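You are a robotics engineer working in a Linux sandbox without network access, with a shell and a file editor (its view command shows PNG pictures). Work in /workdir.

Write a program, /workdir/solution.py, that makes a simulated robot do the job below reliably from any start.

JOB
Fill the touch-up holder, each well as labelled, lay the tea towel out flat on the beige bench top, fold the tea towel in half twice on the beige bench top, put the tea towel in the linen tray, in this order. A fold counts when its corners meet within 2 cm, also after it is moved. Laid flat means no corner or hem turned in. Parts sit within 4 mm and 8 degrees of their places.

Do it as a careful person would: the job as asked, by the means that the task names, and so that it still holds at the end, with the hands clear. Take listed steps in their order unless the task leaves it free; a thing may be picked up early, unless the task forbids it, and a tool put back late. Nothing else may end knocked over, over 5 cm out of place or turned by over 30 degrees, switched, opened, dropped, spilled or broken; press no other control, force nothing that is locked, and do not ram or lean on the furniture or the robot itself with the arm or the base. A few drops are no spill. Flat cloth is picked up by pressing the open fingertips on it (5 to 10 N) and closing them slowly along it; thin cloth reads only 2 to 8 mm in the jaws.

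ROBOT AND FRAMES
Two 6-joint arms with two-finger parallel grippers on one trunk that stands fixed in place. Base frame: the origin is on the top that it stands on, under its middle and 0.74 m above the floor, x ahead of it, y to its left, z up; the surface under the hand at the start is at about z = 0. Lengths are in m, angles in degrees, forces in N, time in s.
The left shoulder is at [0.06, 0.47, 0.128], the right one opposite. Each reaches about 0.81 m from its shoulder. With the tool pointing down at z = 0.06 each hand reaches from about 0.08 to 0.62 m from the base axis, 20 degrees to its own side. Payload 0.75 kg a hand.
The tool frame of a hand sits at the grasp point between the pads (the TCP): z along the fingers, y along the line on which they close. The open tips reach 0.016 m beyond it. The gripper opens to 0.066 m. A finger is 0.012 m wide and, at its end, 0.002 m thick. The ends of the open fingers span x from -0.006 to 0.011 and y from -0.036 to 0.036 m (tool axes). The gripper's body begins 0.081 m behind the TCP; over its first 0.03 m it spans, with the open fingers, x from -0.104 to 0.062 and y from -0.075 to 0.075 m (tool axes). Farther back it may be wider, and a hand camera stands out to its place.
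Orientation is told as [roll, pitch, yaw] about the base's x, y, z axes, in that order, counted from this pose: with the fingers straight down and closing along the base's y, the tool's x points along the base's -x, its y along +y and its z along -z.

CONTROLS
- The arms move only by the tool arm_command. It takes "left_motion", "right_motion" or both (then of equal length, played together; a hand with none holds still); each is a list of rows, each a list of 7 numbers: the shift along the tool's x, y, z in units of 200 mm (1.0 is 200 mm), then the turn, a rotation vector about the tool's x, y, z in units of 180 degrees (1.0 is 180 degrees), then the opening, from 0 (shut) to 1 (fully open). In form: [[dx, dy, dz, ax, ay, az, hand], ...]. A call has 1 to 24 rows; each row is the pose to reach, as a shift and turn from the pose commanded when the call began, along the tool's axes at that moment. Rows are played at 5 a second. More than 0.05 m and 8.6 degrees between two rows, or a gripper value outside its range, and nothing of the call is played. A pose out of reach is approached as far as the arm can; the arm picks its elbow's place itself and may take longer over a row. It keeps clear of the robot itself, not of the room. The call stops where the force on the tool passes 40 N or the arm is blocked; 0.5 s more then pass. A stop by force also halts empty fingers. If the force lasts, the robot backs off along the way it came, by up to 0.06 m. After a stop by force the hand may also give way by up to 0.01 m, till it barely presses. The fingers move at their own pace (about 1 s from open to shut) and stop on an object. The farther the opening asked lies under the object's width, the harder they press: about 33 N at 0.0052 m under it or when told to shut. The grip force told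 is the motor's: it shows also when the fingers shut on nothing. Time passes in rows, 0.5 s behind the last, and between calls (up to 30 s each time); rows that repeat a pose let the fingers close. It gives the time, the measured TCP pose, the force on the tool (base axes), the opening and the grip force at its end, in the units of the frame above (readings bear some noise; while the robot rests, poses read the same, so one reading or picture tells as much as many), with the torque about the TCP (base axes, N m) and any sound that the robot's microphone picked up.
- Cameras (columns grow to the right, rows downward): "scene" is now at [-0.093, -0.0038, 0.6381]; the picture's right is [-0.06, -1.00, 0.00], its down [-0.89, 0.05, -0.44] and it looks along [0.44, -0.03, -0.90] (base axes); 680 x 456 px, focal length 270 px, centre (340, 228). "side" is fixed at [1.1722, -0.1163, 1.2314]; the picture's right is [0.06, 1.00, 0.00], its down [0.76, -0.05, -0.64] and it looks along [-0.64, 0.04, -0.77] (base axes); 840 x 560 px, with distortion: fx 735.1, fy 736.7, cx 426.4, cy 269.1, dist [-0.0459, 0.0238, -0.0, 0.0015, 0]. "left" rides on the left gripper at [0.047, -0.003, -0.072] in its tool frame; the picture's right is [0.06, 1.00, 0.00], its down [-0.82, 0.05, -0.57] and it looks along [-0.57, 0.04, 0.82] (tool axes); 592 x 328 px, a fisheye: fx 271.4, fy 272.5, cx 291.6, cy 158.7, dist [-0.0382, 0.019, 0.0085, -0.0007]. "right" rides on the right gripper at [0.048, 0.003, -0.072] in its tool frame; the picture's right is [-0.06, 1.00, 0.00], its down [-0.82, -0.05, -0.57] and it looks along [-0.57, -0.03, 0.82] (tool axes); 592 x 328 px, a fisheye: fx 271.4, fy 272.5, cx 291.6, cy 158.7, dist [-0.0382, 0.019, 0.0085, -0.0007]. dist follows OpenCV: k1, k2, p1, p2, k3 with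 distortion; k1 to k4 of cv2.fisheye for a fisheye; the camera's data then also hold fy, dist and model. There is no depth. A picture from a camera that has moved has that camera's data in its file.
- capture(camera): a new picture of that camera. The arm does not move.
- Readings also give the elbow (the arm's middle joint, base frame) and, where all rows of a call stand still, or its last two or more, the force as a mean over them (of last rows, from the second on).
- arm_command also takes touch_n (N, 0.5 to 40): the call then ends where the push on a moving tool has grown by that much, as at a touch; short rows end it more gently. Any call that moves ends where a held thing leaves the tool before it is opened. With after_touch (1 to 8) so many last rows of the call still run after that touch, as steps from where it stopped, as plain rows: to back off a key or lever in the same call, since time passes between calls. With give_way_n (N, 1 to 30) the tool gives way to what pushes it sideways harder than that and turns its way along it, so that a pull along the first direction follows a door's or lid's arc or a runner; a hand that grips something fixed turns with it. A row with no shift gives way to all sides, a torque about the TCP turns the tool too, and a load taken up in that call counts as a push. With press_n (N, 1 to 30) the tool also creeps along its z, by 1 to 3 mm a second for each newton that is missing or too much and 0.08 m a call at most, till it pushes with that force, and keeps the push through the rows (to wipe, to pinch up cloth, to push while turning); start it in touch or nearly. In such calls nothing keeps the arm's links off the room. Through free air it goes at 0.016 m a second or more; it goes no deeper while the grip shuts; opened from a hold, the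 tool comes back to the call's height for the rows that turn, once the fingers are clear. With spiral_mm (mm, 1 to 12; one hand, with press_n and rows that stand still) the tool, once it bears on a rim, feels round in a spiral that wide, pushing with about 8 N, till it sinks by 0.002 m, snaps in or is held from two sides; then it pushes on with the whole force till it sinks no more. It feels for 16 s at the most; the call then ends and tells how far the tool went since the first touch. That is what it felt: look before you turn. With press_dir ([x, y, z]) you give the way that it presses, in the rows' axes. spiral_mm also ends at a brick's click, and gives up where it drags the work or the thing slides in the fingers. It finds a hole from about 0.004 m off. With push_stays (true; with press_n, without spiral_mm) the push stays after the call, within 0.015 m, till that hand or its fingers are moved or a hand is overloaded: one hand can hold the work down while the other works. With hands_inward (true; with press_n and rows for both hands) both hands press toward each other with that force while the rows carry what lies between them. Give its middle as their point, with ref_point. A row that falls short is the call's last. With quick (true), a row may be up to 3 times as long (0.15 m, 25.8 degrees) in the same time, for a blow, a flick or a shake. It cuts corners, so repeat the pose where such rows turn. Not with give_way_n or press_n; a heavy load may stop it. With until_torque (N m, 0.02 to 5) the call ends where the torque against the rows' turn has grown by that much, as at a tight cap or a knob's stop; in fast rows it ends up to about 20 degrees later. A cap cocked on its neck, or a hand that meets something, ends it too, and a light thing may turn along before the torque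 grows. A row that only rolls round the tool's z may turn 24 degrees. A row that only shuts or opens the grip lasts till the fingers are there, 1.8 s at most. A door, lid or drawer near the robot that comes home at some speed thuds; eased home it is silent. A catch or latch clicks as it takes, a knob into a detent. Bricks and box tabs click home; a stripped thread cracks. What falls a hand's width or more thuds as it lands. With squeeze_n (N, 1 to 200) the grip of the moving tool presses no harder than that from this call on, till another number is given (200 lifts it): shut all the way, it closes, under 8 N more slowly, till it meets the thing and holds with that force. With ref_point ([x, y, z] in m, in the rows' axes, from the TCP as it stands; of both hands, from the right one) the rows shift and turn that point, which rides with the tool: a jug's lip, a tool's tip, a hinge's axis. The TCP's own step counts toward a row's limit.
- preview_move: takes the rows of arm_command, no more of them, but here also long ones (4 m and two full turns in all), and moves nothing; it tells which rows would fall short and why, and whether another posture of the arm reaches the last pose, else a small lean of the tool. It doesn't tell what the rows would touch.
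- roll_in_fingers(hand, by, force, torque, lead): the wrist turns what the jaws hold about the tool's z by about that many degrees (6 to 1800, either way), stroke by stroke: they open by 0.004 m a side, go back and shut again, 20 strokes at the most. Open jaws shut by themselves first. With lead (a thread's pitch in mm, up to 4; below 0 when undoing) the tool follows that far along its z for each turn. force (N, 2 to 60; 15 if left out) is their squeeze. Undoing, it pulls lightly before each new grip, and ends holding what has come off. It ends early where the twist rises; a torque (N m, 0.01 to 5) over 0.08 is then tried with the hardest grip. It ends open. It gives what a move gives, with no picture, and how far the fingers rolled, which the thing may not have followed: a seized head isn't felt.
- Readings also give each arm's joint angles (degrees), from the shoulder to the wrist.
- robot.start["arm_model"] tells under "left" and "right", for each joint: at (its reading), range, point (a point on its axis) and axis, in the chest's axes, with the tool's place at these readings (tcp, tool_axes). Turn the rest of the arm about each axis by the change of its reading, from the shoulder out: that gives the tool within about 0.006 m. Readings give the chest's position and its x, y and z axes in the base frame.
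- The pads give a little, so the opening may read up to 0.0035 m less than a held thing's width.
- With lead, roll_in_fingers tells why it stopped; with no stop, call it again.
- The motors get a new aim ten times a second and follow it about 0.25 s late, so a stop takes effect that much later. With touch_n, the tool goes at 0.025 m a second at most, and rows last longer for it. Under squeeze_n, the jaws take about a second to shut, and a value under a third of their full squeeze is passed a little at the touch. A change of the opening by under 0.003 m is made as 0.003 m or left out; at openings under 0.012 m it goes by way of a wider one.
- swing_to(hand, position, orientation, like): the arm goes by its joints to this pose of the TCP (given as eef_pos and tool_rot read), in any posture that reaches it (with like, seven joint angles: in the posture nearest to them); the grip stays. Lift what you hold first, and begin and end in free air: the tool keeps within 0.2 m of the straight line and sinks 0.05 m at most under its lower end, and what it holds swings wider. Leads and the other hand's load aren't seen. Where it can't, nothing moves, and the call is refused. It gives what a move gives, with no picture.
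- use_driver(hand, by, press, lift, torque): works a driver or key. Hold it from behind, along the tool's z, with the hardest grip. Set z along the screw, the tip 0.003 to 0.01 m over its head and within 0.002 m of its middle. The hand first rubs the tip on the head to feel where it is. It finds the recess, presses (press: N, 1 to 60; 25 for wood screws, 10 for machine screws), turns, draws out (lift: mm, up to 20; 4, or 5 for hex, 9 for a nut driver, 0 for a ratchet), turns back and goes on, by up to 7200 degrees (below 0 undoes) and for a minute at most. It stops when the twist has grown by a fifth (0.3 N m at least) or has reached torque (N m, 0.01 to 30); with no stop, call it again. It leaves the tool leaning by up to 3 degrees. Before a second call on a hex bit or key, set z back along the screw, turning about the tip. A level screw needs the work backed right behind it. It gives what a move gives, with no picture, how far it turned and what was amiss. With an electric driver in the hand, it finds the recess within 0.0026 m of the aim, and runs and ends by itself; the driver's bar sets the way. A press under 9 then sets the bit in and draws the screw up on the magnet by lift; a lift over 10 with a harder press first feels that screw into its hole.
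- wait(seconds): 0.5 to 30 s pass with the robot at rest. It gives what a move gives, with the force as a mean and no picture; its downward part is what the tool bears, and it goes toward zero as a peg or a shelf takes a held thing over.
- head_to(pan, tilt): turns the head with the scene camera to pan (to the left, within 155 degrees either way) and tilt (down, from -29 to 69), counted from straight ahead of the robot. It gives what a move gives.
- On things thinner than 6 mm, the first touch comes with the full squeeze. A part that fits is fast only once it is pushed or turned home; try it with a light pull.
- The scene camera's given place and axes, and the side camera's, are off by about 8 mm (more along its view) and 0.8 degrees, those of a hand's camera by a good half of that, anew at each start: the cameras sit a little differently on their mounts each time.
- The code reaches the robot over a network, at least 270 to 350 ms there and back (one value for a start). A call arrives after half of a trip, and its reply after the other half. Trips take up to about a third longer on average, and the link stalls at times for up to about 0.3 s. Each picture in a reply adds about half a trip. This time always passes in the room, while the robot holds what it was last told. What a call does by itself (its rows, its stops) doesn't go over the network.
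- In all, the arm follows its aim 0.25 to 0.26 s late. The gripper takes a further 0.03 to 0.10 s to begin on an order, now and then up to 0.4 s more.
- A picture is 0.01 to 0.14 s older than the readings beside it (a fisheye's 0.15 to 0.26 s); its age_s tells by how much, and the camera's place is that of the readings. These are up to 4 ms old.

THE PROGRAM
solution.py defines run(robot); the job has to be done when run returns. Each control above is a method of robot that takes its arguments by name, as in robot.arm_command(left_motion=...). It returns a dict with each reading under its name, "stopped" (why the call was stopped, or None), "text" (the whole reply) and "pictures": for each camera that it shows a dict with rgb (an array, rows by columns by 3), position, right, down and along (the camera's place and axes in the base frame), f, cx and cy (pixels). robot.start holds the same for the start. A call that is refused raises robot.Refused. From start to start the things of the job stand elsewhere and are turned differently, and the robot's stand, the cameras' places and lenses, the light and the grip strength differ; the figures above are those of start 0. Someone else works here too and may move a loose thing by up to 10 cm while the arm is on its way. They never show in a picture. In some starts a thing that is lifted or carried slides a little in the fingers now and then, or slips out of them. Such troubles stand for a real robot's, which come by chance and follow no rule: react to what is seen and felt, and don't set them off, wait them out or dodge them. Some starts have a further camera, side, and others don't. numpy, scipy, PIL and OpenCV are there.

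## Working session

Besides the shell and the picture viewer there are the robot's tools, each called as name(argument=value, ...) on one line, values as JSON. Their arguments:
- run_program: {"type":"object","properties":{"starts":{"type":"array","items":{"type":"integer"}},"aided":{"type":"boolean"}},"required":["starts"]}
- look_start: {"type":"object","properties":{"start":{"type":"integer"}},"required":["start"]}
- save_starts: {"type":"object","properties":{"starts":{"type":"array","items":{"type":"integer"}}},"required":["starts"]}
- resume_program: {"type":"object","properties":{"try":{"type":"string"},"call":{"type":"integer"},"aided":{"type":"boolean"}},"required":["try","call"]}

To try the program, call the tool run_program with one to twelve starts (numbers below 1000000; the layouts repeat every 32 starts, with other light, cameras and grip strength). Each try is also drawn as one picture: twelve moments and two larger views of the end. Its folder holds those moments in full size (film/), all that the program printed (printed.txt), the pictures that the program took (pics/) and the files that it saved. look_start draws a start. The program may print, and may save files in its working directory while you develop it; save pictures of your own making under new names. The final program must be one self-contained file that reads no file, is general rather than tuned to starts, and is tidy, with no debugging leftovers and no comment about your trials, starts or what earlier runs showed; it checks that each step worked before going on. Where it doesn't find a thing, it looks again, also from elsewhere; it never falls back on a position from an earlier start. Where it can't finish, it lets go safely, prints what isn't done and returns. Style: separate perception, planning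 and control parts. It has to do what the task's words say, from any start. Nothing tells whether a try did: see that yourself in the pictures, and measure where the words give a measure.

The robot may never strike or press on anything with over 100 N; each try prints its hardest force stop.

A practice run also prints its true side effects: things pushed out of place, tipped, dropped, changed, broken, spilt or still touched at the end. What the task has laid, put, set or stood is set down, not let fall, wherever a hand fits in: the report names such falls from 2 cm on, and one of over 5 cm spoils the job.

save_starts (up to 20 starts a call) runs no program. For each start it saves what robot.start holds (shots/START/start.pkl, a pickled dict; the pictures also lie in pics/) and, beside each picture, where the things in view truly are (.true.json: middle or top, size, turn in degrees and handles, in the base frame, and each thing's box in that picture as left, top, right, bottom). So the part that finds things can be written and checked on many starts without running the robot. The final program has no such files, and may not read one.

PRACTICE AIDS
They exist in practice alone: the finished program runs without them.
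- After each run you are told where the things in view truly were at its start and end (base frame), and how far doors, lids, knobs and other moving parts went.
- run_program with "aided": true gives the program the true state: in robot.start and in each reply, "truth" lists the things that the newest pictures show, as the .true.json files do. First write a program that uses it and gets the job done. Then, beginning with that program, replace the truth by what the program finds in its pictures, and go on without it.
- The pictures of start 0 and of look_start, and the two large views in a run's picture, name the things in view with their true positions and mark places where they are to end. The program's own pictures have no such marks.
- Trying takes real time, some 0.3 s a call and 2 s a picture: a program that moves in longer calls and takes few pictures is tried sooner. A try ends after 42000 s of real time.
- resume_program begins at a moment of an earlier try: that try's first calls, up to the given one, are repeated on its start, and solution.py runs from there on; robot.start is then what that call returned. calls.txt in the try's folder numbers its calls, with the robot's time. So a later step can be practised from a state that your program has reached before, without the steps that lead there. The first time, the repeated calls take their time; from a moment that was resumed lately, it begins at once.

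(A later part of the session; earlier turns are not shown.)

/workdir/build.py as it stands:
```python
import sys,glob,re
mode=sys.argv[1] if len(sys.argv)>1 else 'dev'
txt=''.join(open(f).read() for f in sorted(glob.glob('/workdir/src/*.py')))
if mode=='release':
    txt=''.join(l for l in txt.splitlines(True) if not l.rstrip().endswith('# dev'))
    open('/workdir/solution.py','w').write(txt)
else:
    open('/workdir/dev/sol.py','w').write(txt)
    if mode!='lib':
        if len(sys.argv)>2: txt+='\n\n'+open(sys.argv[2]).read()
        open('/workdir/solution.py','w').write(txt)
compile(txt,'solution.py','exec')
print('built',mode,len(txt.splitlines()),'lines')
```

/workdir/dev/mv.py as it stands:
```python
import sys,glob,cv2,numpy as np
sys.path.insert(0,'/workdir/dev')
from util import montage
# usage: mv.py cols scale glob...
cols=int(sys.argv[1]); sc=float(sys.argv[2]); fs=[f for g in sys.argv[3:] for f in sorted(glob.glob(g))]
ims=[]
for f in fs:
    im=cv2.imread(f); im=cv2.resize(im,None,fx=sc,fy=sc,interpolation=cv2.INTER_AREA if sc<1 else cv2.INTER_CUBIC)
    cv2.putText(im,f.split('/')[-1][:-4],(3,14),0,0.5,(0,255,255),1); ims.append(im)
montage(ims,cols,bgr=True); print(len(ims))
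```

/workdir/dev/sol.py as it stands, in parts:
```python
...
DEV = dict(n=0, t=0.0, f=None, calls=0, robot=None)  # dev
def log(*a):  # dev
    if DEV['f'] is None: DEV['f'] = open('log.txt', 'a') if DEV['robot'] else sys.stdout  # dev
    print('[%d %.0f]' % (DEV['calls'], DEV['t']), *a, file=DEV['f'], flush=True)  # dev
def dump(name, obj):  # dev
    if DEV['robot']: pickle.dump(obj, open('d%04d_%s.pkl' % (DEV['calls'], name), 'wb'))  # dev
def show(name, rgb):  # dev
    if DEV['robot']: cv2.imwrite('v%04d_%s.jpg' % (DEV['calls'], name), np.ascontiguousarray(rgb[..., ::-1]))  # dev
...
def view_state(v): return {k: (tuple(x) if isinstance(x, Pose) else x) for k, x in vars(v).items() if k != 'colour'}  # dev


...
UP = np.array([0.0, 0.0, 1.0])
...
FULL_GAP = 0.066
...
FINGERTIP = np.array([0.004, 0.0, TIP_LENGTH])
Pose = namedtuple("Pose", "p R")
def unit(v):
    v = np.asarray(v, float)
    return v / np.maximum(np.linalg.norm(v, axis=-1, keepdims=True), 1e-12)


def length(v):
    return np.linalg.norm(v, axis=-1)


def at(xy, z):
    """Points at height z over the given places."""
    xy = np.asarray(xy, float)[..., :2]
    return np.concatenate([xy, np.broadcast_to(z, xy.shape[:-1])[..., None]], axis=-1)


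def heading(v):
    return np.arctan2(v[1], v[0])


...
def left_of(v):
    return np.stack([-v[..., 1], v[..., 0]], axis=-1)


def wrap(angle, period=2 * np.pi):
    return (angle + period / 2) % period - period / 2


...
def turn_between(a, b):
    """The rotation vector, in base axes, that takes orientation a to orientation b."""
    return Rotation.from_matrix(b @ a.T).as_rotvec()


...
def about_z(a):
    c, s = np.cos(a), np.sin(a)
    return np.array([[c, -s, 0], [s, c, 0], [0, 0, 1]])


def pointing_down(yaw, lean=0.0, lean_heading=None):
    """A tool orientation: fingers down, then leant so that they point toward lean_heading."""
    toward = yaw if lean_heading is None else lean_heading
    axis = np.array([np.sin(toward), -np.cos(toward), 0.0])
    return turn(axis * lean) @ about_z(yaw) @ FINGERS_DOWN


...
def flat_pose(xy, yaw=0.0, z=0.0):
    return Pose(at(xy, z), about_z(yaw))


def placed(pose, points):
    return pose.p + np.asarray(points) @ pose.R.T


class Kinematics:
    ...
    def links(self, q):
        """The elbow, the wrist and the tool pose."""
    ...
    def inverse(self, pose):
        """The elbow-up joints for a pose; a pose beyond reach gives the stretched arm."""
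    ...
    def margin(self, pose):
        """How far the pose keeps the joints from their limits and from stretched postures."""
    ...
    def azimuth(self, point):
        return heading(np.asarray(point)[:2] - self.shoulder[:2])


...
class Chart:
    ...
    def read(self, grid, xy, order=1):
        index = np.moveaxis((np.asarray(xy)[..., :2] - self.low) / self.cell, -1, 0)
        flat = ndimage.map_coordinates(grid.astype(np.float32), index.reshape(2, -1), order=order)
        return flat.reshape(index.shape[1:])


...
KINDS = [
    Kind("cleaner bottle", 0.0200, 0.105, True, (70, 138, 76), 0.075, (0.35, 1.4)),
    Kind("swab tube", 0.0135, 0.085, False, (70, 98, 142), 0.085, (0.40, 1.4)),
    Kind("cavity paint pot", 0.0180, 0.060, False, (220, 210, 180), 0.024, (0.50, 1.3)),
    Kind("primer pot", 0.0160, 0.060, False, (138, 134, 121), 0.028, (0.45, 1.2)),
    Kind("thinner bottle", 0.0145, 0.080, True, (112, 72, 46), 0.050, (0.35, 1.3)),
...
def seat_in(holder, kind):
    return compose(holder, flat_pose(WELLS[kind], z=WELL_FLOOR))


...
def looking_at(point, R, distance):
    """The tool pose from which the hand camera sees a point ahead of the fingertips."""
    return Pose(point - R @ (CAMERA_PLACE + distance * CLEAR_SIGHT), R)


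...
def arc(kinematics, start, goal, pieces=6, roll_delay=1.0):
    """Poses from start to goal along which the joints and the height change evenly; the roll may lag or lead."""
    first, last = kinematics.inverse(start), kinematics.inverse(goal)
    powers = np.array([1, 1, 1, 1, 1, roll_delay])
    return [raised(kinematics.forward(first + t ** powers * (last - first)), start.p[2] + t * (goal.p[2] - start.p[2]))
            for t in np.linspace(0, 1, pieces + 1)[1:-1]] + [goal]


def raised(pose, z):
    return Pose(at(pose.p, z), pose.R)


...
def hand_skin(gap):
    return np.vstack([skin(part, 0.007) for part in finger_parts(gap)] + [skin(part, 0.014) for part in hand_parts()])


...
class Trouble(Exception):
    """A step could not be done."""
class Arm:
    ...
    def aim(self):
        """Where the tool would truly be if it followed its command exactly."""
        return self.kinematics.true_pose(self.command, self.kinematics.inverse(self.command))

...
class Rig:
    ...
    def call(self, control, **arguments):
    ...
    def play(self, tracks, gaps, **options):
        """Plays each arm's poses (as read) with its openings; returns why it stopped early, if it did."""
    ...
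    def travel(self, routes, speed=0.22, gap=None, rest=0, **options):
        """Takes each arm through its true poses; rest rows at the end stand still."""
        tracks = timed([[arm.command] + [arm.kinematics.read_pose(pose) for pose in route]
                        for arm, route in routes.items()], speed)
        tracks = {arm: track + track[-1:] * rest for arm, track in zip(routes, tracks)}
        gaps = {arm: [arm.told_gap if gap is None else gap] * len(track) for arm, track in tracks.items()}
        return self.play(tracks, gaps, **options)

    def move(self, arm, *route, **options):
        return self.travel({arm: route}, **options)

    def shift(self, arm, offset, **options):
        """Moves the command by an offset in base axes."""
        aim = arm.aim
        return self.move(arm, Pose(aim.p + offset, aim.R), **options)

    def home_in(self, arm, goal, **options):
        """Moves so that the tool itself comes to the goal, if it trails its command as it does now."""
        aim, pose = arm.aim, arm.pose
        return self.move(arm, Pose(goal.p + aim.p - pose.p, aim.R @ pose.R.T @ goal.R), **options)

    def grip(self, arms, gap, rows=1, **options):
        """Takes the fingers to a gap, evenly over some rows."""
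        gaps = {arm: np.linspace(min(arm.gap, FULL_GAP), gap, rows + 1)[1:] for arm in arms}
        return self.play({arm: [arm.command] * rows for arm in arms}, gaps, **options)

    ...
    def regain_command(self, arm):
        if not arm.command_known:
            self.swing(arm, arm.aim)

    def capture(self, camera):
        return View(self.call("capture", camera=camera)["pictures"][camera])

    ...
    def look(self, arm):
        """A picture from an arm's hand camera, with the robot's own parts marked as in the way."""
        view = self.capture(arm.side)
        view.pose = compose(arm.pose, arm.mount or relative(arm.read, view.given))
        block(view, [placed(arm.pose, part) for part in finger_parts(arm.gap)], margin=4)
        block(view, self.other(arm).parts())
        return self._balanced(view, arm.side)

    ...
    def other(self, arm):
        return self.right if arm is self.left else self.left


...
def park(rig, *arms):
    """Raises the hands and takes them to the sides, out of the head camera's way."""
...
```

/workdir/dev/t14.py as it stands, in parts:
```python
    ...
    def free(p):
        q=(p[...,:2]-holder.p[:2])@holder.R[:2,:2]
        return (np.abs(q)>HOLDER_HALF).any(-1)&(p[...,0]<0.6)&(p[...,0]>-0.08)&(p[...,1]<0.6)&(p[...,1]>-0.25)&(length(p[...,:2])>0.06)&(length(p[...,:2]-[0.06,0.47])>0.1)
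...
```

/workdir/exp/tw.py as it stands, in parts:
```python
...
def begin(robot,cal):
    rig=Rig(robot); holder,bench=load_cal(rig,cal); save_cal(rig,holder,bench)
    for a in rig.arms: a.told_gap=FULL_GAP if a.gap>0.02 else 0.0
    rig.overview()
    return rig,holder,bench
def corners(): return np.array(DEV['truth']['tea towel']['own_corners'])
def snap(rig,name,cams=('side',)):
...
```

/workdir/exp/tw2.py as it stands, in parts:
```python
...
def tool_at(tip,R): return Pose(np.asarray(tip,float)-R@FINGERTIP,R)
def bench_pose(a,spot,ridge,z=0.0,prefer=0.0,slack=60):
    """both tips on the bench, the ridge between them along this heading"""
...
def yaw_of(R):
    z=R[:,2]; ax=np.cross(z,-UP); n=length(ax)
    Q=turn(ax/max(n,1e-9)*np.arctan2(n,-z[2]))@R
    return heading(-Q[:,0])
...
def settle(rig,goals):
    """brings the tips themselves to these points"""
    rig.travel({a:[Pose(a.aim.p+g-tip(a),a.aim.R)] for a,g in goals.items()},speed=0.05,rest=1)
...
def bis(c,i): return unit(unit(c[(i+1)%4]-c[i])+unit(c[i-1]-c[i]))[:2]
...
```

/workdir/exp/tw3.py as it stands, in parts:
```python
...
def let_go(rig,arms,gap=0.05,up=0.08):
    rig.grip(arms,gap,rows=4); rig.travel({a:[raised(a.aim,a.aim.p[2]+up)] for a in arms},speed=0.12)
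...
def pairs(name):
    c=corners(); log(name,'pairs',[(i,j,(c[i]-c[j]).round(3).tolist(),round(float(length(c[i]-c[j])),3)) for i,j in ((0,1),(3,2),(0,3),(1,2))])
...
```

View /workdir/tmp/a.png

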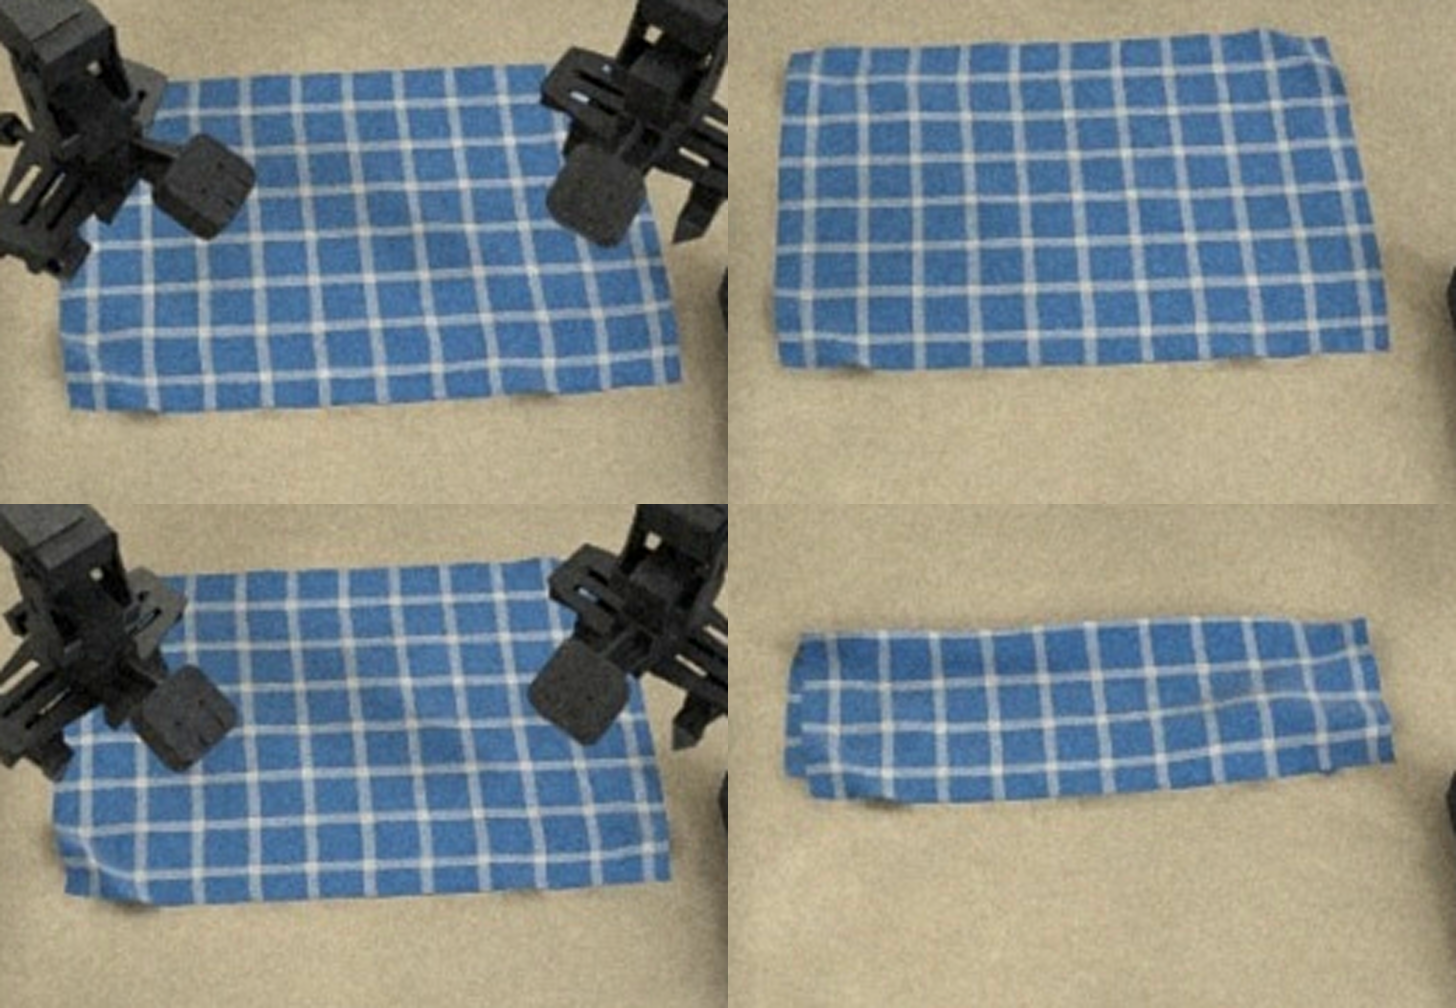

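```bash
cd /workdir && cat >> exp/tw3.py <<'EOF'
def hover(rig,a,centre,u,gap,high=0.125,z=0.0,above=0.03):
    g=bench_pose(a,centre,heading(u)+np.pi/2,z,slack=0); s=raised(a.aim,max(a.aim.p[2],high))
    if length(a.aim.p[:2]-g.p[:2])>0.08 or length(turn_between(a.aim.R,g.R))>0.5:
        rig.travel({a:[s]+arc(a.kinematics,s,raised(g,high))+[raised(g,g.p[2]+above)]},gap=gap)
    else: rig.move(a,raised(a.aim,max(a.aim.p[2],g.p[2]+above)),raised(g,g.p[2]+above),gap=gap,rest=4)
    rig.regain_command(a); return g
def down(a): return (-UP@a.command.R).tolist()
def touch(rig,a,g):
    rig.home_in(a,raised(g,g.p[2]+0.018),speed=0.05)
    rig.home_in(a,raised(g,g.p[2]-0.012),touch_n=5)
def rise(rig,a,dz=0.04,**kw): rig.shift(a,dz*UP,speed=0.1,**kw); rig.regain_command(a)
def near_look(rig,a,p,name,yaw=None,lean=0.0,dist=0.13):
    az=a.kinematics.azimuth(p)
    for l in np.radians(np.arange(np.degrees(lean),70,5)):
        g=looking_at(at(p,0),pointing_down(az if yaw is None else yaw,l),dist)
        while g.p[2]<0.055: g=Pose(g.p-0.005*g.R[:,2],g.R)
        if a.kinematics.margin(g)>0.05: break
    s=raised(a.aim,max(a.aim.p[2],0.06)); rig.move(a,s,*arc(a.kinematics,s,g),gap=FULL_GAP,rest=2)
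    v=rig.look(a); show(name,v.rgb[0:250,130:460]); dump(name,view_state(v)); return v
def tell(rig,name,ref=None):
    rig.capture('side'); t=DEV['truth']['tea towel']; c=corners()
    log(name,'corners',(c*1000).round().astype(int).tolist() if ref is None else ((c-ref)*1000).round().astype(int).tolist(),'sides',(length(c-np.roll(c,-1,0))*1000).round(),'open',t['lies_open'],'top',t['top_z']); return c
EOF
cat > exp/e19.py <<'EOF'
exec(open('/workdir/exp/tw3.py').read())
def run(robot):
    rig,holder,bench=begin(robot,'/workdir/runs/016_start0/cal.pkl'); L,R=rig.arms
    c=tell(rig,'start'); rig.call('wait',seconds=30); tell(rig,'waited',c)
    d=bis(c,1); t=c[1,:2]
    near_look(rig,R,t+0.03*d,'r0')
    g=hover(rig,R,t+0.028*d,d,0.0,high=0.06); touch(rig,R,g); rig.grip([R],0.0,rows=5,press_n=7,press_dir=down(R)); tell(rig,'pressing',c); log(tip(R)); rise(rig,R); tell(rig,'pressed',c)
    near_look(rig,R,t+0.03*d,'r1')
    g=hover(rig,R,t+0.028*d,d,0.035,high=0.06); touch(rig,R,g); rig.grip([R],0.066,rows=8,press_n=5,press_dir=down(R)); tell(rig,'spreading',c); rise(rig,R); tell(rig,'spread',c)
    near_look(rig,R,t+0.03*d,'r2')
    c=corners(); d=bis(c,2); t=c[2,:2]; rig.move(R,raised(R.aim,0.16))
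    g=hover(rig,L,t+0.045*d,d,0.0,high=0.13); touch(rig,L,g)
    rig.play({L:[Pose(L.command.p-at(d,0)*s,L.command.R) for s in np.linspace(0.005,0.04,8)]},{L:[0.0]*8},press_n=2,press_dir=down(L)); tell(rig,'wiping',c); rise(rig,L); tell(rig,'wiped',c)
    rig.move(L,raised(L.aim,0.14)); park(rig,L,R); snap(rig,'end')
EOF
python3 build.py dev exp/e19.py
```

```text
built dev 1677 lines
```

resume_program(try="runs/031_start0", call=371, aided=true)

```text
start 0: the program ran to its end; ended at 770 s after 40 calls; force stops 0; side effects: none; picture: runs/032_start0/film.png
truly, at the start (base frame, m): cleaner bottle middle [0.035, 0.133, 0.053], turned -175.0 degrees; swab tube middle [0.122, 0.154, 0.043], turned -133.0 degrees; cavity paint pot middle [0.221, 0.215, 0.03], turned 92.0 degrees; primer pot middle [0.304, 0.379, 0.03], turned -76.0 degrees; thinner bottle middle [0.389, 0.181, 0.04], turned 47.0 degrees; polish jar middle [0.181, 0.385, 0.028], turned 116.0 degrees; grease pot middle [0.268, 0.461, 0.028], turned -78.0 degrees; brush tube middle [0.024, 0.278, 0.043], turned 170.0 degrees; sanding paste pot middle [0.326, 0.313, 0.028], turned -26.0 degrees; tea towel middle [0.434, -0.061, 0.021], its own corners [[0.446, -0.108, 0.002], [0.314, -0.132, 0.01], [0.495, 0.01, 0.03], [0.559, -0.116, 0.001]], 22% lying open; beige bench top top [0.26, -0.02, 0.0], turned 90.0 degrees; tray top [0.41, -0.415, 0.004], turned 90.0 degrees; touch-up holder middle [0.475, 0.32, 0.016], turned 90.0 degrees; linen tray middle [0.41, -0.415, 0.015], turned 90.0 degrees
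truly, at the end (base frame, m): cleaner bottle middle [0.403, 0.261, 0.059], turned -161.0 degrees; swab tube middle [0.402, 0.322, 0.049], turned -78.0 degrees; cavity paint pot middle [0.402, 0.383, 0.036], turned 136.0 degrees; primer pot middle [0.464, 0.262, 0.036], turned -83.0 degrees; thinner bottle middle [0.463, 0.321, 0.046], turned 38.0 degrees; polish jar middle [0.465, 0.382, 0.034], turned 139.0 degrees; grease pot middle [0.525, 0.261, 0.034], turned -100.0 degrees; brush tube middle [0.526, 0.321, 0.049], turned -106.0 degrees; sanding paste pot middle [0.526, 0.382, 0.034], turned -5.0 degrees; tea towel middle [0.327, 0.003, 0.001], its own corners [[0.176, -0.208, 0.001], [0.467, -0.215, 0.004], [0.477, 0.215, 0.001], [0.185, 0.223, 0.002]], 100% lying open; beige bench top top [0.26, -0.02, 0.0], turned 90.0 degrees; tray top [0.41, -0.415, 0.004], turned 90.0 degrees; linen tray middle [0.41, -0.415, 0.015], turned 90.0 degrees; touch-up holder middle [0.469, 0.322, 0.016], turned 90.0 degrees; steel parts dish middle [0.12, 0.81, 0.191], turned 90.0 degrees
```

```bash
cd /workdir && d=$(ls -d runs/* | tail -1); echo $d; grep -v "stopped in row\|pinch plan" $d/log.txt | cut -c1-250; python3 dev/mv.py 2 1.6 "$d/v*.jpg"
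```

```text
runs/032_start0
[2 0] start corners [[160, -235, 1], [444, -228, 4], [447, 193, 1], [159, 196, 2]] sides [284. 421. 288. 431.] open 1.0 top 0.012
[4 720] waited corners [[0, 0, 0], [0, 0, 0], [0, 0, 0], [0, 0, 0]] sides [284. 421. 288. 431.] open 1.0 top 0.012
[12 732] pressing corners [[1, 0, 0], [8, 3, 1], [0, 0, 0], [0, 0, 0]] sides [291. 418. 288. 431.] open 1.0 top 0.008
[12 732] [ 0.429  -0.2061  0.0033]
[15 735] pressed corners [[1, 0, 0], [3, -1, 0], [0, 0, 0], [0, 0, 0]] sides [286. 422. 288. 431.] open 1.0 top 0.01
[22 745] spreading corners [[4, -3, 0], [14, -9, -3], [1, 0, 0], [0, -1, 0]] sides [294. 430. 289. 433.] open 1.0 top 0.007
[25 748] spread corners [[3, -3, 0], [10, -10, 0], [3, -1, 0], [0, -2, 0]] sides [291. 430. 291. 432.] open 1.0 top 0.008
[34 762] wiping corners [[12, 29, 0], [12, 22, 0], [28, 23, 0], [26, 28, 0]] sides [291. 431. 293. 431.] open 1.0 top 0.008
[37 765] wiped corners [[13, 30, 0], [13, 23, 0], [27, 23, 0], [26, 29, 0]] sides [291. 430. 292. 431.] open 1.0 top 0.007
[40 769] end [[0.176, -0.208, 0.001], [0.467, -0.215, 0.004], [0.477, 0.215, 0.001], [0.185, 0.223, 0.002]] open 1.0 top 0.007 sides [0.291 0.43  0.292 0.431] diag [0.519 0.521]
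4
```

View /workdir/tmp/a.png

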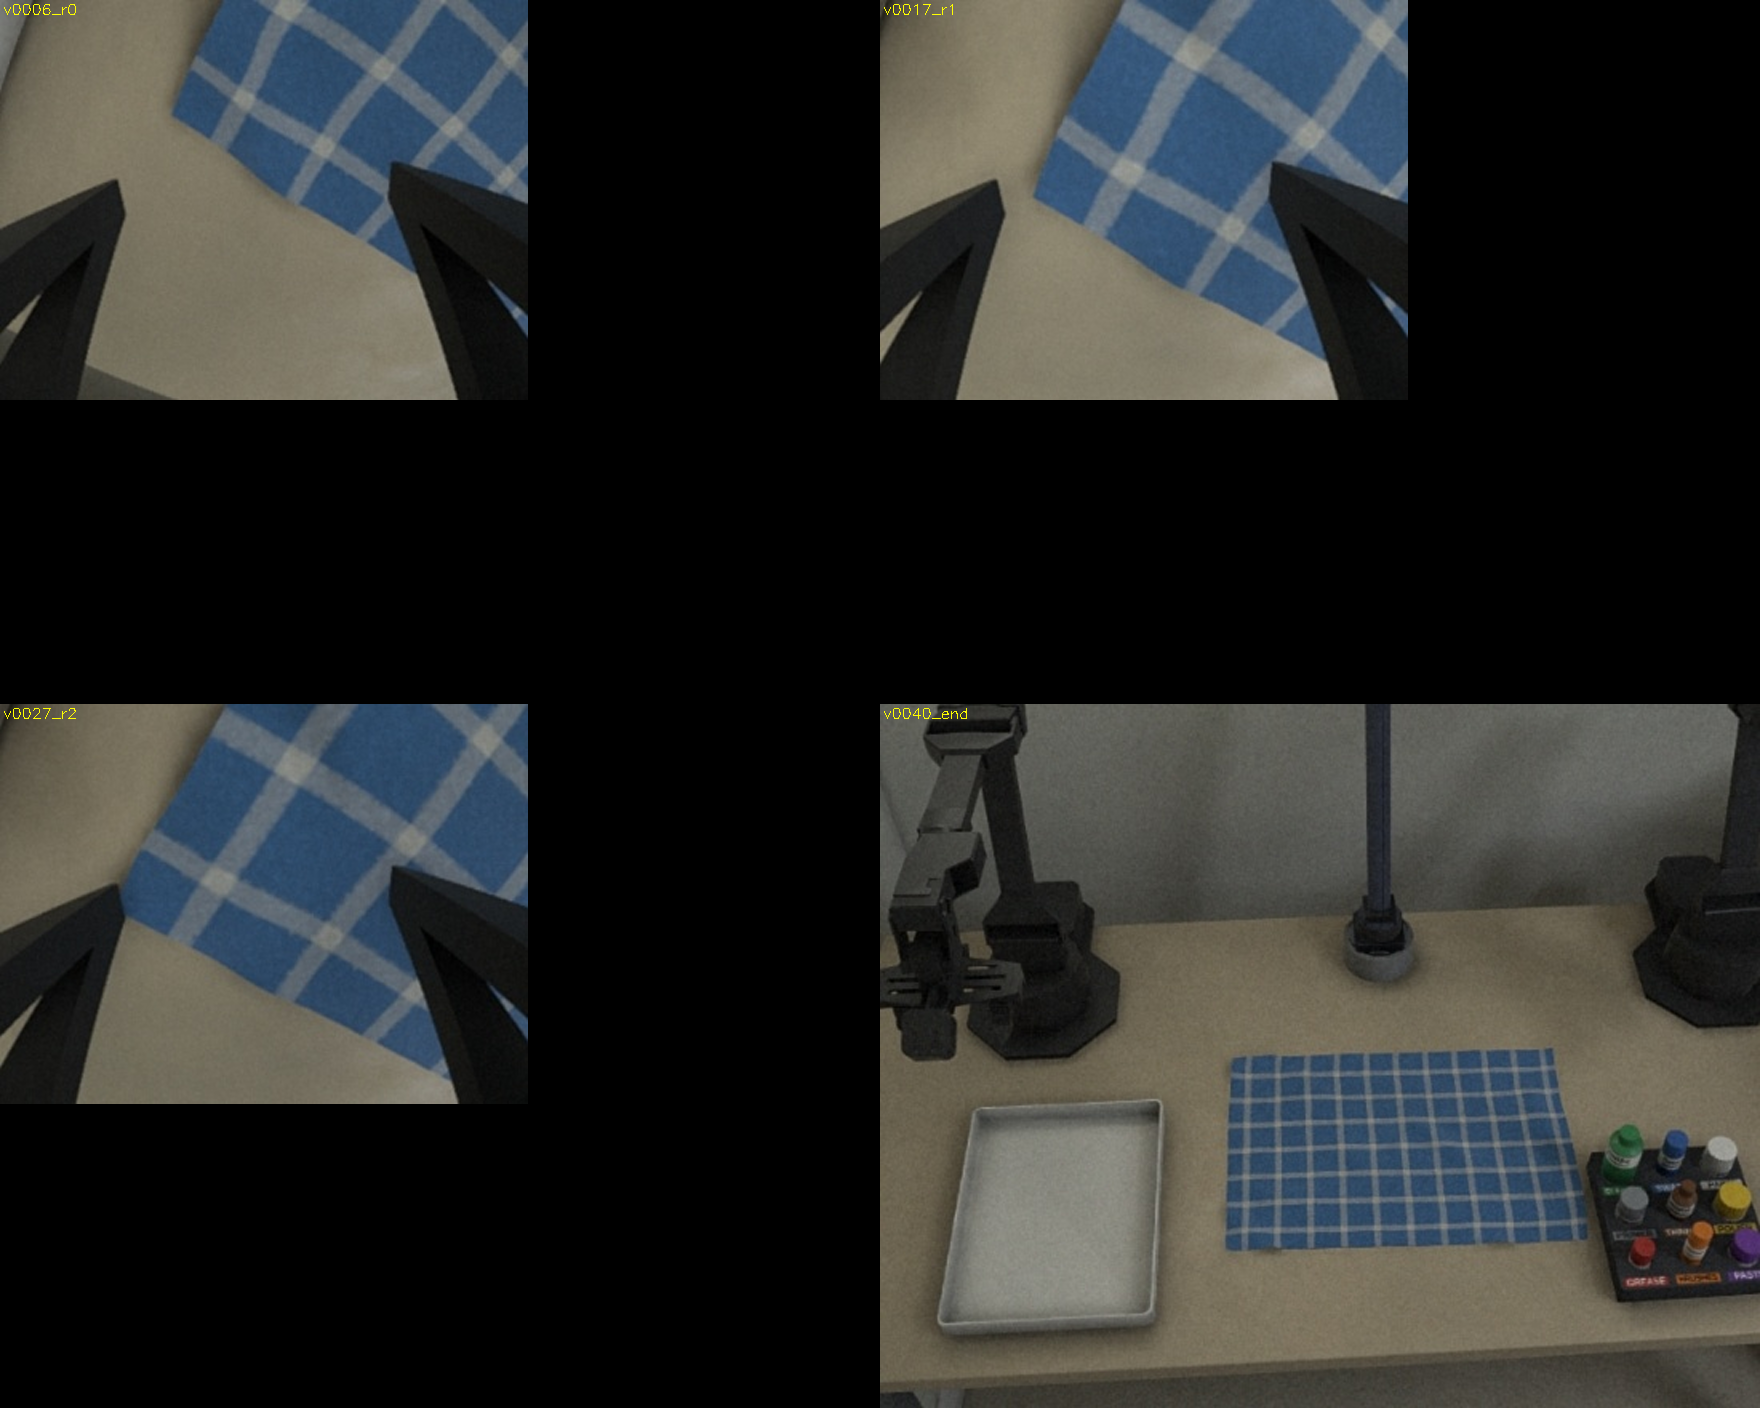

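```bash
cd /workdir && cat src/51_fill.py | head -150; grep -n "^def \|^class \|^[A-Z_]* = " src/21_see_holder.py src/22_see_containers.py
```

```text
# ======================================================================================
# The job: filling the holder
# ======================================================================================

class Stock:
    """What is known of where the holder and the containers are."""

    def __init__(self, arms, holder, bench):
        self.arms, self.holder, self.bench = arms, holder, bench
        self.loose, self.seated, self.astray = {}, set(), set()

    def missing(self):
        return [kind for kind in KINDS if kind not in self.seated and kind not in self.loose]

    def seat(self, kind):
        return seat_in(self.holder, kind)

    def obstacles(self, without=None):
        containers = {**self.loose, **{kind: self.seat(kind) for kind in self.seated}}
        containers.pop(without, None)
        return Obstacles(self.arms, self.holder, containers)

    def on_holder(self, points):
        return (np.abs((points[..., :2] - self.holder.p[:2]) @ self.holder.R[:2, :2]) < HOLDER_HALF).all(axis=-1)

    def on_bench(self, points):
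        xy = points[..., :2]
        off_robot = (length(xy) > 0.06) & (length(xy - self.arms[0].shoulder[:2]) > 0.10)
        return ~self.on_holder(xy) & off_robot & ((xy < self.bench) & (xy > [-0.09, -0.26])).all(axis=-1)

    def hide_seated(self, view):
        block(view, [part for kind in self.seated for part in container_parts(kind, self.seat(kind))])

    def find(self, view, centre=np.zeros(2), reach=1.0):
        """The containers that a view shows within reach of a place; those gone astray may lie anywhere."""
        def within(area):
            return lambda points: area(points) & (length(points[..., :2] - centre[:2]) < reach)

        self.hide_seated(view)
        candidates = []
        for kind in set(KINDS) - self.seated:
            candidates += container_candidates(view, kind, within(self.on_bench), 0.0, kind in self.astray)
            if kind in self.astray:
                candidates += container_candidates(view, kind, within(self.on_holder), HOLDER_TOP, True)
        return best_candidates(candidates)

    def survey(self, view):
        """Starts afresh from a picture of the head camera."""
        seen = holder_in_overview(view, self.seated) or self.holder
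        if length(seen.p - self.holder.p) > 0.003 or length(turn_between(seen.R, self.holder.R)) > 0.04:
            self.holder = seen
        found = self.find(view)
        for kind, (pose, score) in found.items(): log('survey', kind.name, pose.p, '%.2f' % score, 'stands' if stands(pose) else np.degrees(heading(pose.R[:, 2])))  # dev
        self.loose = {kind: pose for kind, (pose, score) in found.items() if score > 0.35}

    def update_near(self, view, point):
        """Notes the containers that a hand camera shows near a point; returns their kinds."""
        noted = set()
        for kind, (pose, score) in self.find(view, point, 0.14).items():
            as_known = kind in self.loose and length(pose.p - self.loose[kind].p) < 0.015
            if as_known or score > 0.5:
                fit = refine_resting(view, kind, pose)
                log('  near', kind.name, fit.pose.p, '%.2f %.2f' % (score, fit.share), as_known, 'stands' if stands(pose) else np.degrees(heading(fit.pose.R[:, 2])))  # dev
                if fit.share > (0.4 if as_known else 0.55):
                    self.loose[kind] = fit.pose
                    noted.add(kind)
        return noted

    def track_holder(self, view):
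        """Corrects the holder's pose from a hand camera's picture; false if it is not about where it was."""
        self.hide_seated(view)
        camera = camera_against_holder(view, self.holder, [0.002, 0.002, 0.0007, 0.003, 0.003, 0.008],
                                       (5, 3, 2, 1.5), share=0.55)
        show_edges('holder', view)  # dev
        if camera is not None:
            R = view.pose.R @ camera.R.T
            self.holder = Pose(view.pose.p - R @ camera.p, R)
        return camera is not None


class Filling:
    """Puts the containers into their wells with the left hand."""

    SEARCH_SPOTS = np.array([(0.25, 0.45), (0.45, 0.52), (0.25, 0.28), (0.06, 0.26), (0.10, 0.10), (0.30, 0.08)])
    TRIES = 6

    def __init__(self, rig, holder, bench):
        self.rig, self.arm, self.kinematics = rig, rig.left, rig.left.kinematics
        self.stock = Stock([arm.kinematics for arm in rig.arms], holder, bench)
        self.kind = self.held = None

    def run(self):
        failures = dict.fromkeys(KINDS, 0)
        self.look_round()
        while any(failures[kind] < self.TRIES for kind in self.stock.loose):
            kind = self.next_kind(failures)
            try:
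                self.handle(kind)
            except Trouble as trouble:
                log('TROUBLE', trouble, DEV.get('truth', {}).get(kind.name))  # dev
                failures[kind] += 1
                self.stock.astray.add(kind)
                self.empty_hand()
                self.look_round()
        park(self.rig, self.arm)
        left_out = [kind.name for kind in KINDS if kind not in self.stock.seated]
        if left_out:
            raise Trouble("not in the holder: " + ", ".join(left_out))

    def handle(self, kind):
        """Takes a container to its well or, if it lies, to where it can stand."""
        self.look_at(kind)
        standing = stands(self.stock.loose[kind])
        self.take(kind)
        if standing:
            setting = self.carry_to_well()
            self.insert(setting.pose.R)
            self.let_go(setting.gap)
            self.check_seated(kind)
        else:
            self.set_aside()
            raise Trouble(f"the {kind.name} has to be taken anew")

    # Finding and choosing

    def look_round(self):
        """Surveys the bench with the head camera, and with the hand's camera while containers are missing."""
        park(self.rig, self.arm)
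        view = self.rig.overview()
        dump('survey', dict(view=view_state(view), holder=tuple(self.stock.holder), bench=self.stock.bench, truth=DEV.get('truth')))  # dev
        self.stock.survey(view)
        self.stock.astray.update(self.stock.missing())
        for spot in at(self.SEARCH_SPOTS, 0.0):
            if self.stock.missing():
                for pose in calibration_poses(self.kinematics, spot, 1):
                    self.cross_to(pose, gap=FULL_GAP)
                    self.stock.update_near(self.rig.look(self.arm), spot)

    def plan(self, kind):
        obstacles, container = self.stock.obstacles(without=kind), self.stock.loose[kind]
        if stands(container):
            return plan_grasp(self.kinematics, obstacles, kind, container, self.stock.seat(kind))
        return plan_righting(self.kinematics, obstacles, kind, container)

    def next_kind(self, failures):
        """The lowest container that the hand has room to take."""
        rooms = {}
        for kind in sorted(self.stock.loose, key=lambda kind: (failures[kind] // 2, kind.height)):
src/21_see_holder.py:10:KINDS = [
src/21_see_holder.py:21:HOLDER_HALF = np.array([0.094, 0.090])
src/21_see_holder.py:22:HOLDER_TOP = 0.032
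src/21_see_holder.py:23:WELL_FLOOR = 0.006
src/21_see_holder.py:24:WELL_PLAY = 0.0007
src/21_see_holder.py:25:LABEL_HALF = np.array([0.00575, 0.0253])
src/21_see_holder.py:26:WELLS = {kind: np.array([-0.005 + 0.061 * (i // 3 - 1), 0.060 * (i % 3 - 1)]) for i, kind in enumerate(KINDS)}
src/21_see_holder.py:27:LABELS = {kind: well + [0.029, 0.0] for kind, well in WELLS.items()}
src/21_see_holder.py:30:def holder_parts(holder):
src/21_see_holder.py:35:def holder_look(xy):
src/21_see_holder.py:44:def holder_features(colours):
src/21_see_holder.py:51:def search_holder(view, centre, reach, yaws, cell):
src/21_see_holder.py:73:def holder_edges(eye):
src/21_see_holder.py:92:def camera_against_holder(view, holder, spread, reaches, share=0.7):
src/21_see_holder.py:117:def holder_seen_from(view, camera):
src/21_see_holder.py:125:JOINT_SPREAD = np.radians([1.0, 1.0, 1.0, 2.5, 1.5, 1.5])
src/21_see_holder.py:126:MOUNT_SPREAD = np.array([0.0006] * 3 + [0.007] * 3)
src/21_see_holder.py:129:def solve_calibration(sightings, holder):
src/22_see_containers.py:7:BAND = 1
src/22_see_containers.py:11:def profile(kind):
src/22_see_containers.py:19:def container_parts(kind, pose):
src/22_see_containers.py:24:def middle_of(kind, pose):
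src/22_see_containers.py:28:def stands(pose):
src/22_see_containers.py:32:def lying_pose(kind, middle, toward):
src/22_see_containers.py:38:def is_white(kind):
src/22_see_containers.py:42:def coloured_like(view, kind):
src/22_see_containers.py:48:def section_map(view, kind, pose):
src/22_see_containers.py:59:def edge_pixels(view, points, onward):
src/22_see_containers.py:65:def container_edges(view, kind, pose, with_band=False):
src/22_see_containers.py:96:def outline_scores(view, fit, kind, pose, turns, shifts, pivot):
src/22_see_containers.py:115:def search_near(view, fit, kind, pose, reach, step):
src/22_see_containers.py:122:def fit_container(view, kind, pose, axes, pivot, spread):
src/22_see_containers.py:145:def colour_seeds(view, fit, kind, free):
src/22_see_containers.py:158:def container_candidates(view, kind, free, level, fallen):
src/22_see_containers.py:174:def best_candidates(candidates):
src/22_see_containers.py:185:def refine_resting(view, kind, pose):
src/22_see_containers.py:193:def find_held(view, kind, tool, held):
src/22_see_containers.py:221:def seat_in(holder, kind):
src/22_see_containers.py:225:def holder_in_overview(view, seated=()):
```

```bash
cd /workdir && cat > exp/tw4.py <<'EOF'
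exec(open('/workdir/exp/tw3.py').read())
from scipy.spatial import cKDTree
class Room(Obstacles):
    def __init__(self,arms,holder,tray):
        super().__init__(arms,holder,{k:seat_in(holder,k) for k in KINDS}); self.tray=tray
    def clearance(self,points):
        local=(points-self.tray.p)@self.tray.R; out=(np.abs(local[:,:2])-[0.1485,0.1185]).max(axis=1)
        return min(super().clearance(points),np.hypot(np.maximum(abs(out)-0.002,0),np.maximum(local[:,2]-0.03,0)).min())
HAND_TREE=cKDTree(hand_skin(0.04)); HAND_FEW=hand_skin(0.04)[::3]
def link_pts(K,pose):
    e,w,_=K.links(K.inverse(pose)); return np.vstack([np.linspace(K.shoulder,e,6),np.linspace(e,w,7)])
def apart(Ka,a,Kb,b):
    la,lb=link_pts(Ka,a),link_pts(Kb,b)
    return min(HAND_TREE.query((placed(a,HAND_FEW)-b.p)@b.R,distance_upper_bound=0.06)[0].min(),HAND_TREE.query((la-b.p)@b.R)[0].min()-0.05,
               HAND_TREE.query((lb-a.p)@a.R)[0].min()-0.05,length(la[:,None]-lb).min()-0.10)
def room_for(K,pose,gap):
    return min(ROOM.clearance(placed(pose,hand_skin(round(gap,3)))),length(link_pts(K,pose)[:,:2]).min()-0.085)
def setup(robot,cal='/workdir/runs/016_start0/cal.pkl'):
    global ROOM
    rig,holder,bench=begin(robot,cal); rig.capture('side'); T=DEV['truth']; t=T['linen tray']; h=T['touch-up holder']
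    ROOM=Room([a.kinematics for a in rig.arms],flat_pose(h['centre'][:2],np.radians(h['yaw']-90)),flat_pose(t['centre'][:2],np.radians(t['yaw']-90)))
    return rig
def plan_pinch(rig,a,centre,u,gap,slack=0,then=None,z=0.0,avoid=True):
    """then: (yaw change, place) that the hand has to get to afterwards"""
    K=a.kinematics; b=rig.other(a); opts=[]
    for dev in np.radians(np.arange(-slack,slack+1,15)):
        for flip in (0,np.pi):
            yaw=heading(u)+np.pi/2+dev+flip; r=wrap(yaw-K.azimuth(centre))
            r2=r if then is None else r+then[0]-wrap(K.azimuth(then[1])-K.azimuth(centre))
            if max(abs(r),abs(r2))>2.75: continue
            for lean in np.radians(np.arange(-40,41,5)):
                opts.append((2*abs(dev)+abs(lean)+0.1*max(abs(r),abs(r2)),tool_at(at(centre,z),pointing_down(yaw,lean)),dev,lean,r))
    for cost,g,dev,lean,r in sorted(opts,key=lambda o:o[0]):
        if min(K.margin(g),K.margin(raised(g,g.p[2]+0.05)))>0.10 and room_for(K,g,gap)>0.008 and (not avoid or apart(K,g,b.kinematics,b.aim)>0.015):
            log('   plan',a.side,centre,'dev/lean/roll',np.degrees([dev,lean,r]).round(),'room %.3f apart %.3f'%(room_for(K,g,gap),apart(K,g,b.kinematics,b.aim))); return g
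    raise Trouble('no pinch for %s at %s'%(a.side,centre))
def hold_pose(K,p,yaw,least=0.0):
    for lean in np.arange(least,2.0,0.03):
        g=tool_at(p,pointing_down(yaw,lean,K.azimuth(p)))
        if K.margin(g)>0.15: return g
    raise Trouble('out of reach %s'%p)
def approach(rig,a,g,gap,high):
    K=a.kinematics; over=raised(g,g.p[2]+0.035)
    if length(a.aim.p[:2]-g.p[:2])>0.06 or length(turn_between(a.aim.R,g.R))>0.5:
        s=raised(a.aim,max(a.aim.p[2],high)); route=[s]+arc(K,s,hold_pose(K,at(placed(g,FINGERTIP),high-0.016),yaw_of(g.R)))+[over]
    else: route=[raised(a.aim,max(a.aim.p[2],over.p[2])),over]
    b=rig.other(a); log('   route room %.3f apart %.3f'%(min(room_for(K,p,gap) for p in route),min(apart(K,p,b.kinematics,b.aim) for p in route)))
    rig.move(a,*route,gap=gap,rest=2); rig.regain_command(a)
def take(rig,a,centre,u,gap,press=6,high=0.15,squeeze=12,lift=0.03,deeper=0.0,step=0.005,**kw):
    for k in range(3):
        g=plan_pinch(rig,a,centre,u,gap,**kw); approach(rig,a,g,gap,high); touch(rig,a,g); z0=tip(a)[2]
        for _ in range(5):
            if not rig.grip([a],0.0,rows=max(1,int(a.gap/step)),press_n=press,press_dir=down(a),squeeze_n=squeeze): break
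        p=tip(a); g1=a.gap; rise(rig,a,lift,rest=2)
        log('   take',a.side,'try',k,'gap',gap,'->',g1,a.gap,'z0 %.1f'%(z0*1000),'at',((p-at(centre,0))*1000).round())
        if a.gap>0.001: return p
        gap=min(FULL_GAP,gap+0.008); press+=1.5; centre=centre+deeper
    snap(rig,'missed'); raise Trouble('missed')
def pair_route(rig,ways,fine=0.04):
    """ways: (left tip, right tip, yaw change from now)"""
    L,R=rig.arms; y0=[yaw_of(a.aim.R) for a in rig.arms]; last=[placed(a.aim,FINGERTIP) for a in rig.arms]+[0.0]; out={L:[],R:[]}; worst=[1,1]
    for w in ways:
        w=[np.array(w[0],float),np.array(w[1],float),w[2] if len(w)>2 else last[2]]; n=int(max(length(w[0]-last[0]),length(w[1]-last[1]))/fine)+1
        for t in np.arange(1,n+1)/n:
            pl,pr,dy=(p+t*(q-p) for p,q in zip(last,w))
            for least in np.arange(0,0.8,0.05):
                gl,gr=hold_pose(L.kinematics,pl,y0[0]+dy,least),hold_pose(R.kinematics,pr,y0[1]+dy,least); d=apart(L.kinematics,gl,R.kinematics,gr)
                if d>0.02: break
            out[L].append(gl); out[R].append(gr); worst=np.minimum(worst,[d,min(room_for(L.kinematics,gl,0.0),room_for(R.kinematics,gr,0.0))])
        last=w
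    log('   pair route apart, room',worst); return out
def both(rig,ways,speed=0.12,**kw): return rig.travel(pair_route(rig,ways),speed=speed,**kw)
def cshow(rig,name):
    ims=[rig.look(a) for a in rig.arms]; show(name,np.hstack([v.rgb[0:280,100:490] for v in ims])); dump(name,[view_state(v) for v in ims])
def zfold(rig,held,free,L0,inset,half,x0,y,turned,name,low=0.03):
    """held/free: corner numbers or functions giving the points; inset: fingertips from the held hem; lays along +x and comes back"""
    L,R=rig.arms; Lh=L0-inset; H=L0/2
    W=lambda s,z,h=None,dy=None: ([x0+s,y+(h or half),z],[x0+s,y-(h or half),z])+(() if dy is None else (dy,))
    mid=(tip(L)+tip(R))/2; e=(tip(L)-tip(R))*[1,1,0]/2; ways=[]
    for t in (0.25,0.5,0.75,1.0):
        m=at(mid[:2]+(np.array([x0,y])-mid[:2])*t,0.03+(Lh+0.03)*min(1,t*1.25)); q=about_z(turned*max(0,(t-0.4)/0.6))@e
        ways.append((m+q,m-q,turned*max(0,(t-0.4)/0.6)))
    both(rig,ways,speed=0.15,rest=3); snap(rig,name+'hang')
    both(rig,[W(0,Lh+0.02),W(0.06,Lh-0.04),W(H+0.04,Lh-H-0.005)],speed=0.1,rest=2); snap(rig,name+'half')
    c=corners(); tl,tr=free(c); u=unit(tl-tr); f=-left_of(u); m=(tl+tr)/2; log('   bottom hem',tl,tr,'heading %.1f'%np.degrees(heading(f)))
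    V=lambda s,z: (at(m+s*f+half*u,z),at(m+s*f-half*u,z))
    r=H-inset; ways=[V(H-r*np.cos(t)*0.97,0.01+r*np.sin(t)*0.93) for t in np.radians([80,65,50,35])]
    both(rig,ways,speed=0.08,rest=1); snap(rig,name+'over'); cshow(rig,name+'overh')
    c=corners(); tl,tr=free(c); u=unit(tl-tr); f=-left_of(u); m=(tl+tr)/2; log('   bottom hem',tl,tr)
    goal=V(inset,low); err=[tip(a)-placed(a.aim,FINGERTIP) for a in rig.arms]
    both(rig,[(goal[0]-err[0]*[1,1,0],goal[1]-err[1]*[1,1,0])],speed=0.06,rest=1); settle(rig,dict(zip(rig.arms,goal)))
    snap(rig,name+'down'); cshow(rig,name+'downh'); log('   tips off',[((tip(a)-g)*1000).round() for a,g in zip(rig.arms,goal)])
    let_go(rig,[L,R],0.04,0.10); cshow(rig,name+'freeh'); park(rig,L,R); snap(rig,name); pairs(name)
EOF
cat > exp/e20.py <<'EOF'
exec(open('/workdir/exp/tw4.py').read())
def run(robot):
    rig=setup(robot); L,R=rig.arms; c=corners()[:,:2]; x0,y=0.19,-0.02; P={}; out,gap=0.009,0.048
    for a,i,s in ((L,2,1),(R,3,-1)):
        d=bis(c,i); P[a]=take(rig,a,c[i]+(out+gap/2)*d,d,gap,deeper=0.004*d,then=(np.pi/2,np.array([0.3,y+0.12*s]))); rig.capture('side'); c=corners()[:,:2]
    inset=(out+gap)*0.707
    zfold(rig,None,lambda c:(c[1,:2],c[0,:2]),0.435,inset,0.1475-inset+0.004,x0,y,np.pi/2,'f1')
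EOF
python3 build.py dev exp/e20.py
```

```text
built dev 1670 lines
```

resume_program(try="runs/031_start0", call=371, aided=true)

```text
start 0: the program ran to its end; ended at 755 s after 38 calls; force stops 0; side effects: none; picture: runs/033_start0/film.png
truly, at the start (base frame, m): cleaner bottle middle [0.035, 0.133, 0.053], turned -175.0 degrees; swab tube middle [0.122, 0.154, 0.043], turned -133.0 degrees; cavity paint pot middle [0.221, 0.215, 0.03], turned 92.0 degrees; primer pot middle [0.304, 0.379, 0.03], turned -76.0 degrees; thinner bottle middle [0.389, 0.181, 0.04], turned 47.0 degrees; polish jar middle [0.181, 0.385, 0.028], turned 116.0 degrees; grease pot middle [0.268, 0.461, 0.028], turned -78.0 degrees; brush tube middle [0.024, 0.278, 0.043], turned 170.0 degrees; sanding paste pot middle [0.326, 0.313, 0.028], turned -26.0 degrees; tea towel middle [0.434, -0.061, 0.021], its own corners [[0.446, -0.108, 0.002], [0.314, -0.132, 0.01], [0.495, 0.01, 0.03], [0.559, -0.116, 0.001]], 22% lying open; beige bench top top [0.26, -0.02, 0.0], turned 90.0 degrees; tray top [0.41, -0.415, 0.004], turned 90.0 degrees; touch-up holder middle [0.475, 0.32, 0.016], turned 90.0 degrees; linen tray middle [0.41, -0.415, 0.015], turned 90.0 degrees
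truly, at the end (base frame, m): cleaner bottle middle [0.403, 0.261, 0.059], turned -161.0 degrees; swab tube middle [0.402, 0.322, 0.049], turned -78.0 degrees; cavity paint pot middle [0.402, 0.383, 0.036], turned 136.0 degrees; primer pot middle [0.464, 0.262, 0.036], turned -83.0 degrees; thinner bottle middle [0.463, 0.321, 0.046], turned 38.0 degrees; polish jar middle [0.465, 0.382, 0.034], turned 139.0 degrees; grease pot middle [0.525, 0.261, 0.034], turned -100.0 degrees; brush tube middle [0.526, 0.321, 0.049], turned -106.0 degrees; sanding paste pot middle [0.526, 0.382, 0.034], turned -5.0 degrees; tea towel middle [0.283, -0.037, 0.006], its own corners [[0.234, -0.185, 0.001], [0.177, 0.073, 0.001], [0.199, 0.081, 0.024], [0.263, -0.181, 0.016]], 44% lying open; beige bench top top [0.26, -0.02, 0.0], turned 90.0 degrees; tray top [0.41, -0.415, 0.004], turned 90.0 degrees; linen tray middle [0.41, -0.415, 0.015], turned 90.0 degrees; touch-up holder middle [0.469, 0.322, 0.016], turned 90.0 degrees; steel parts dish middle [0.12, 0.81, 0.191], turned 90.0 degrees
```

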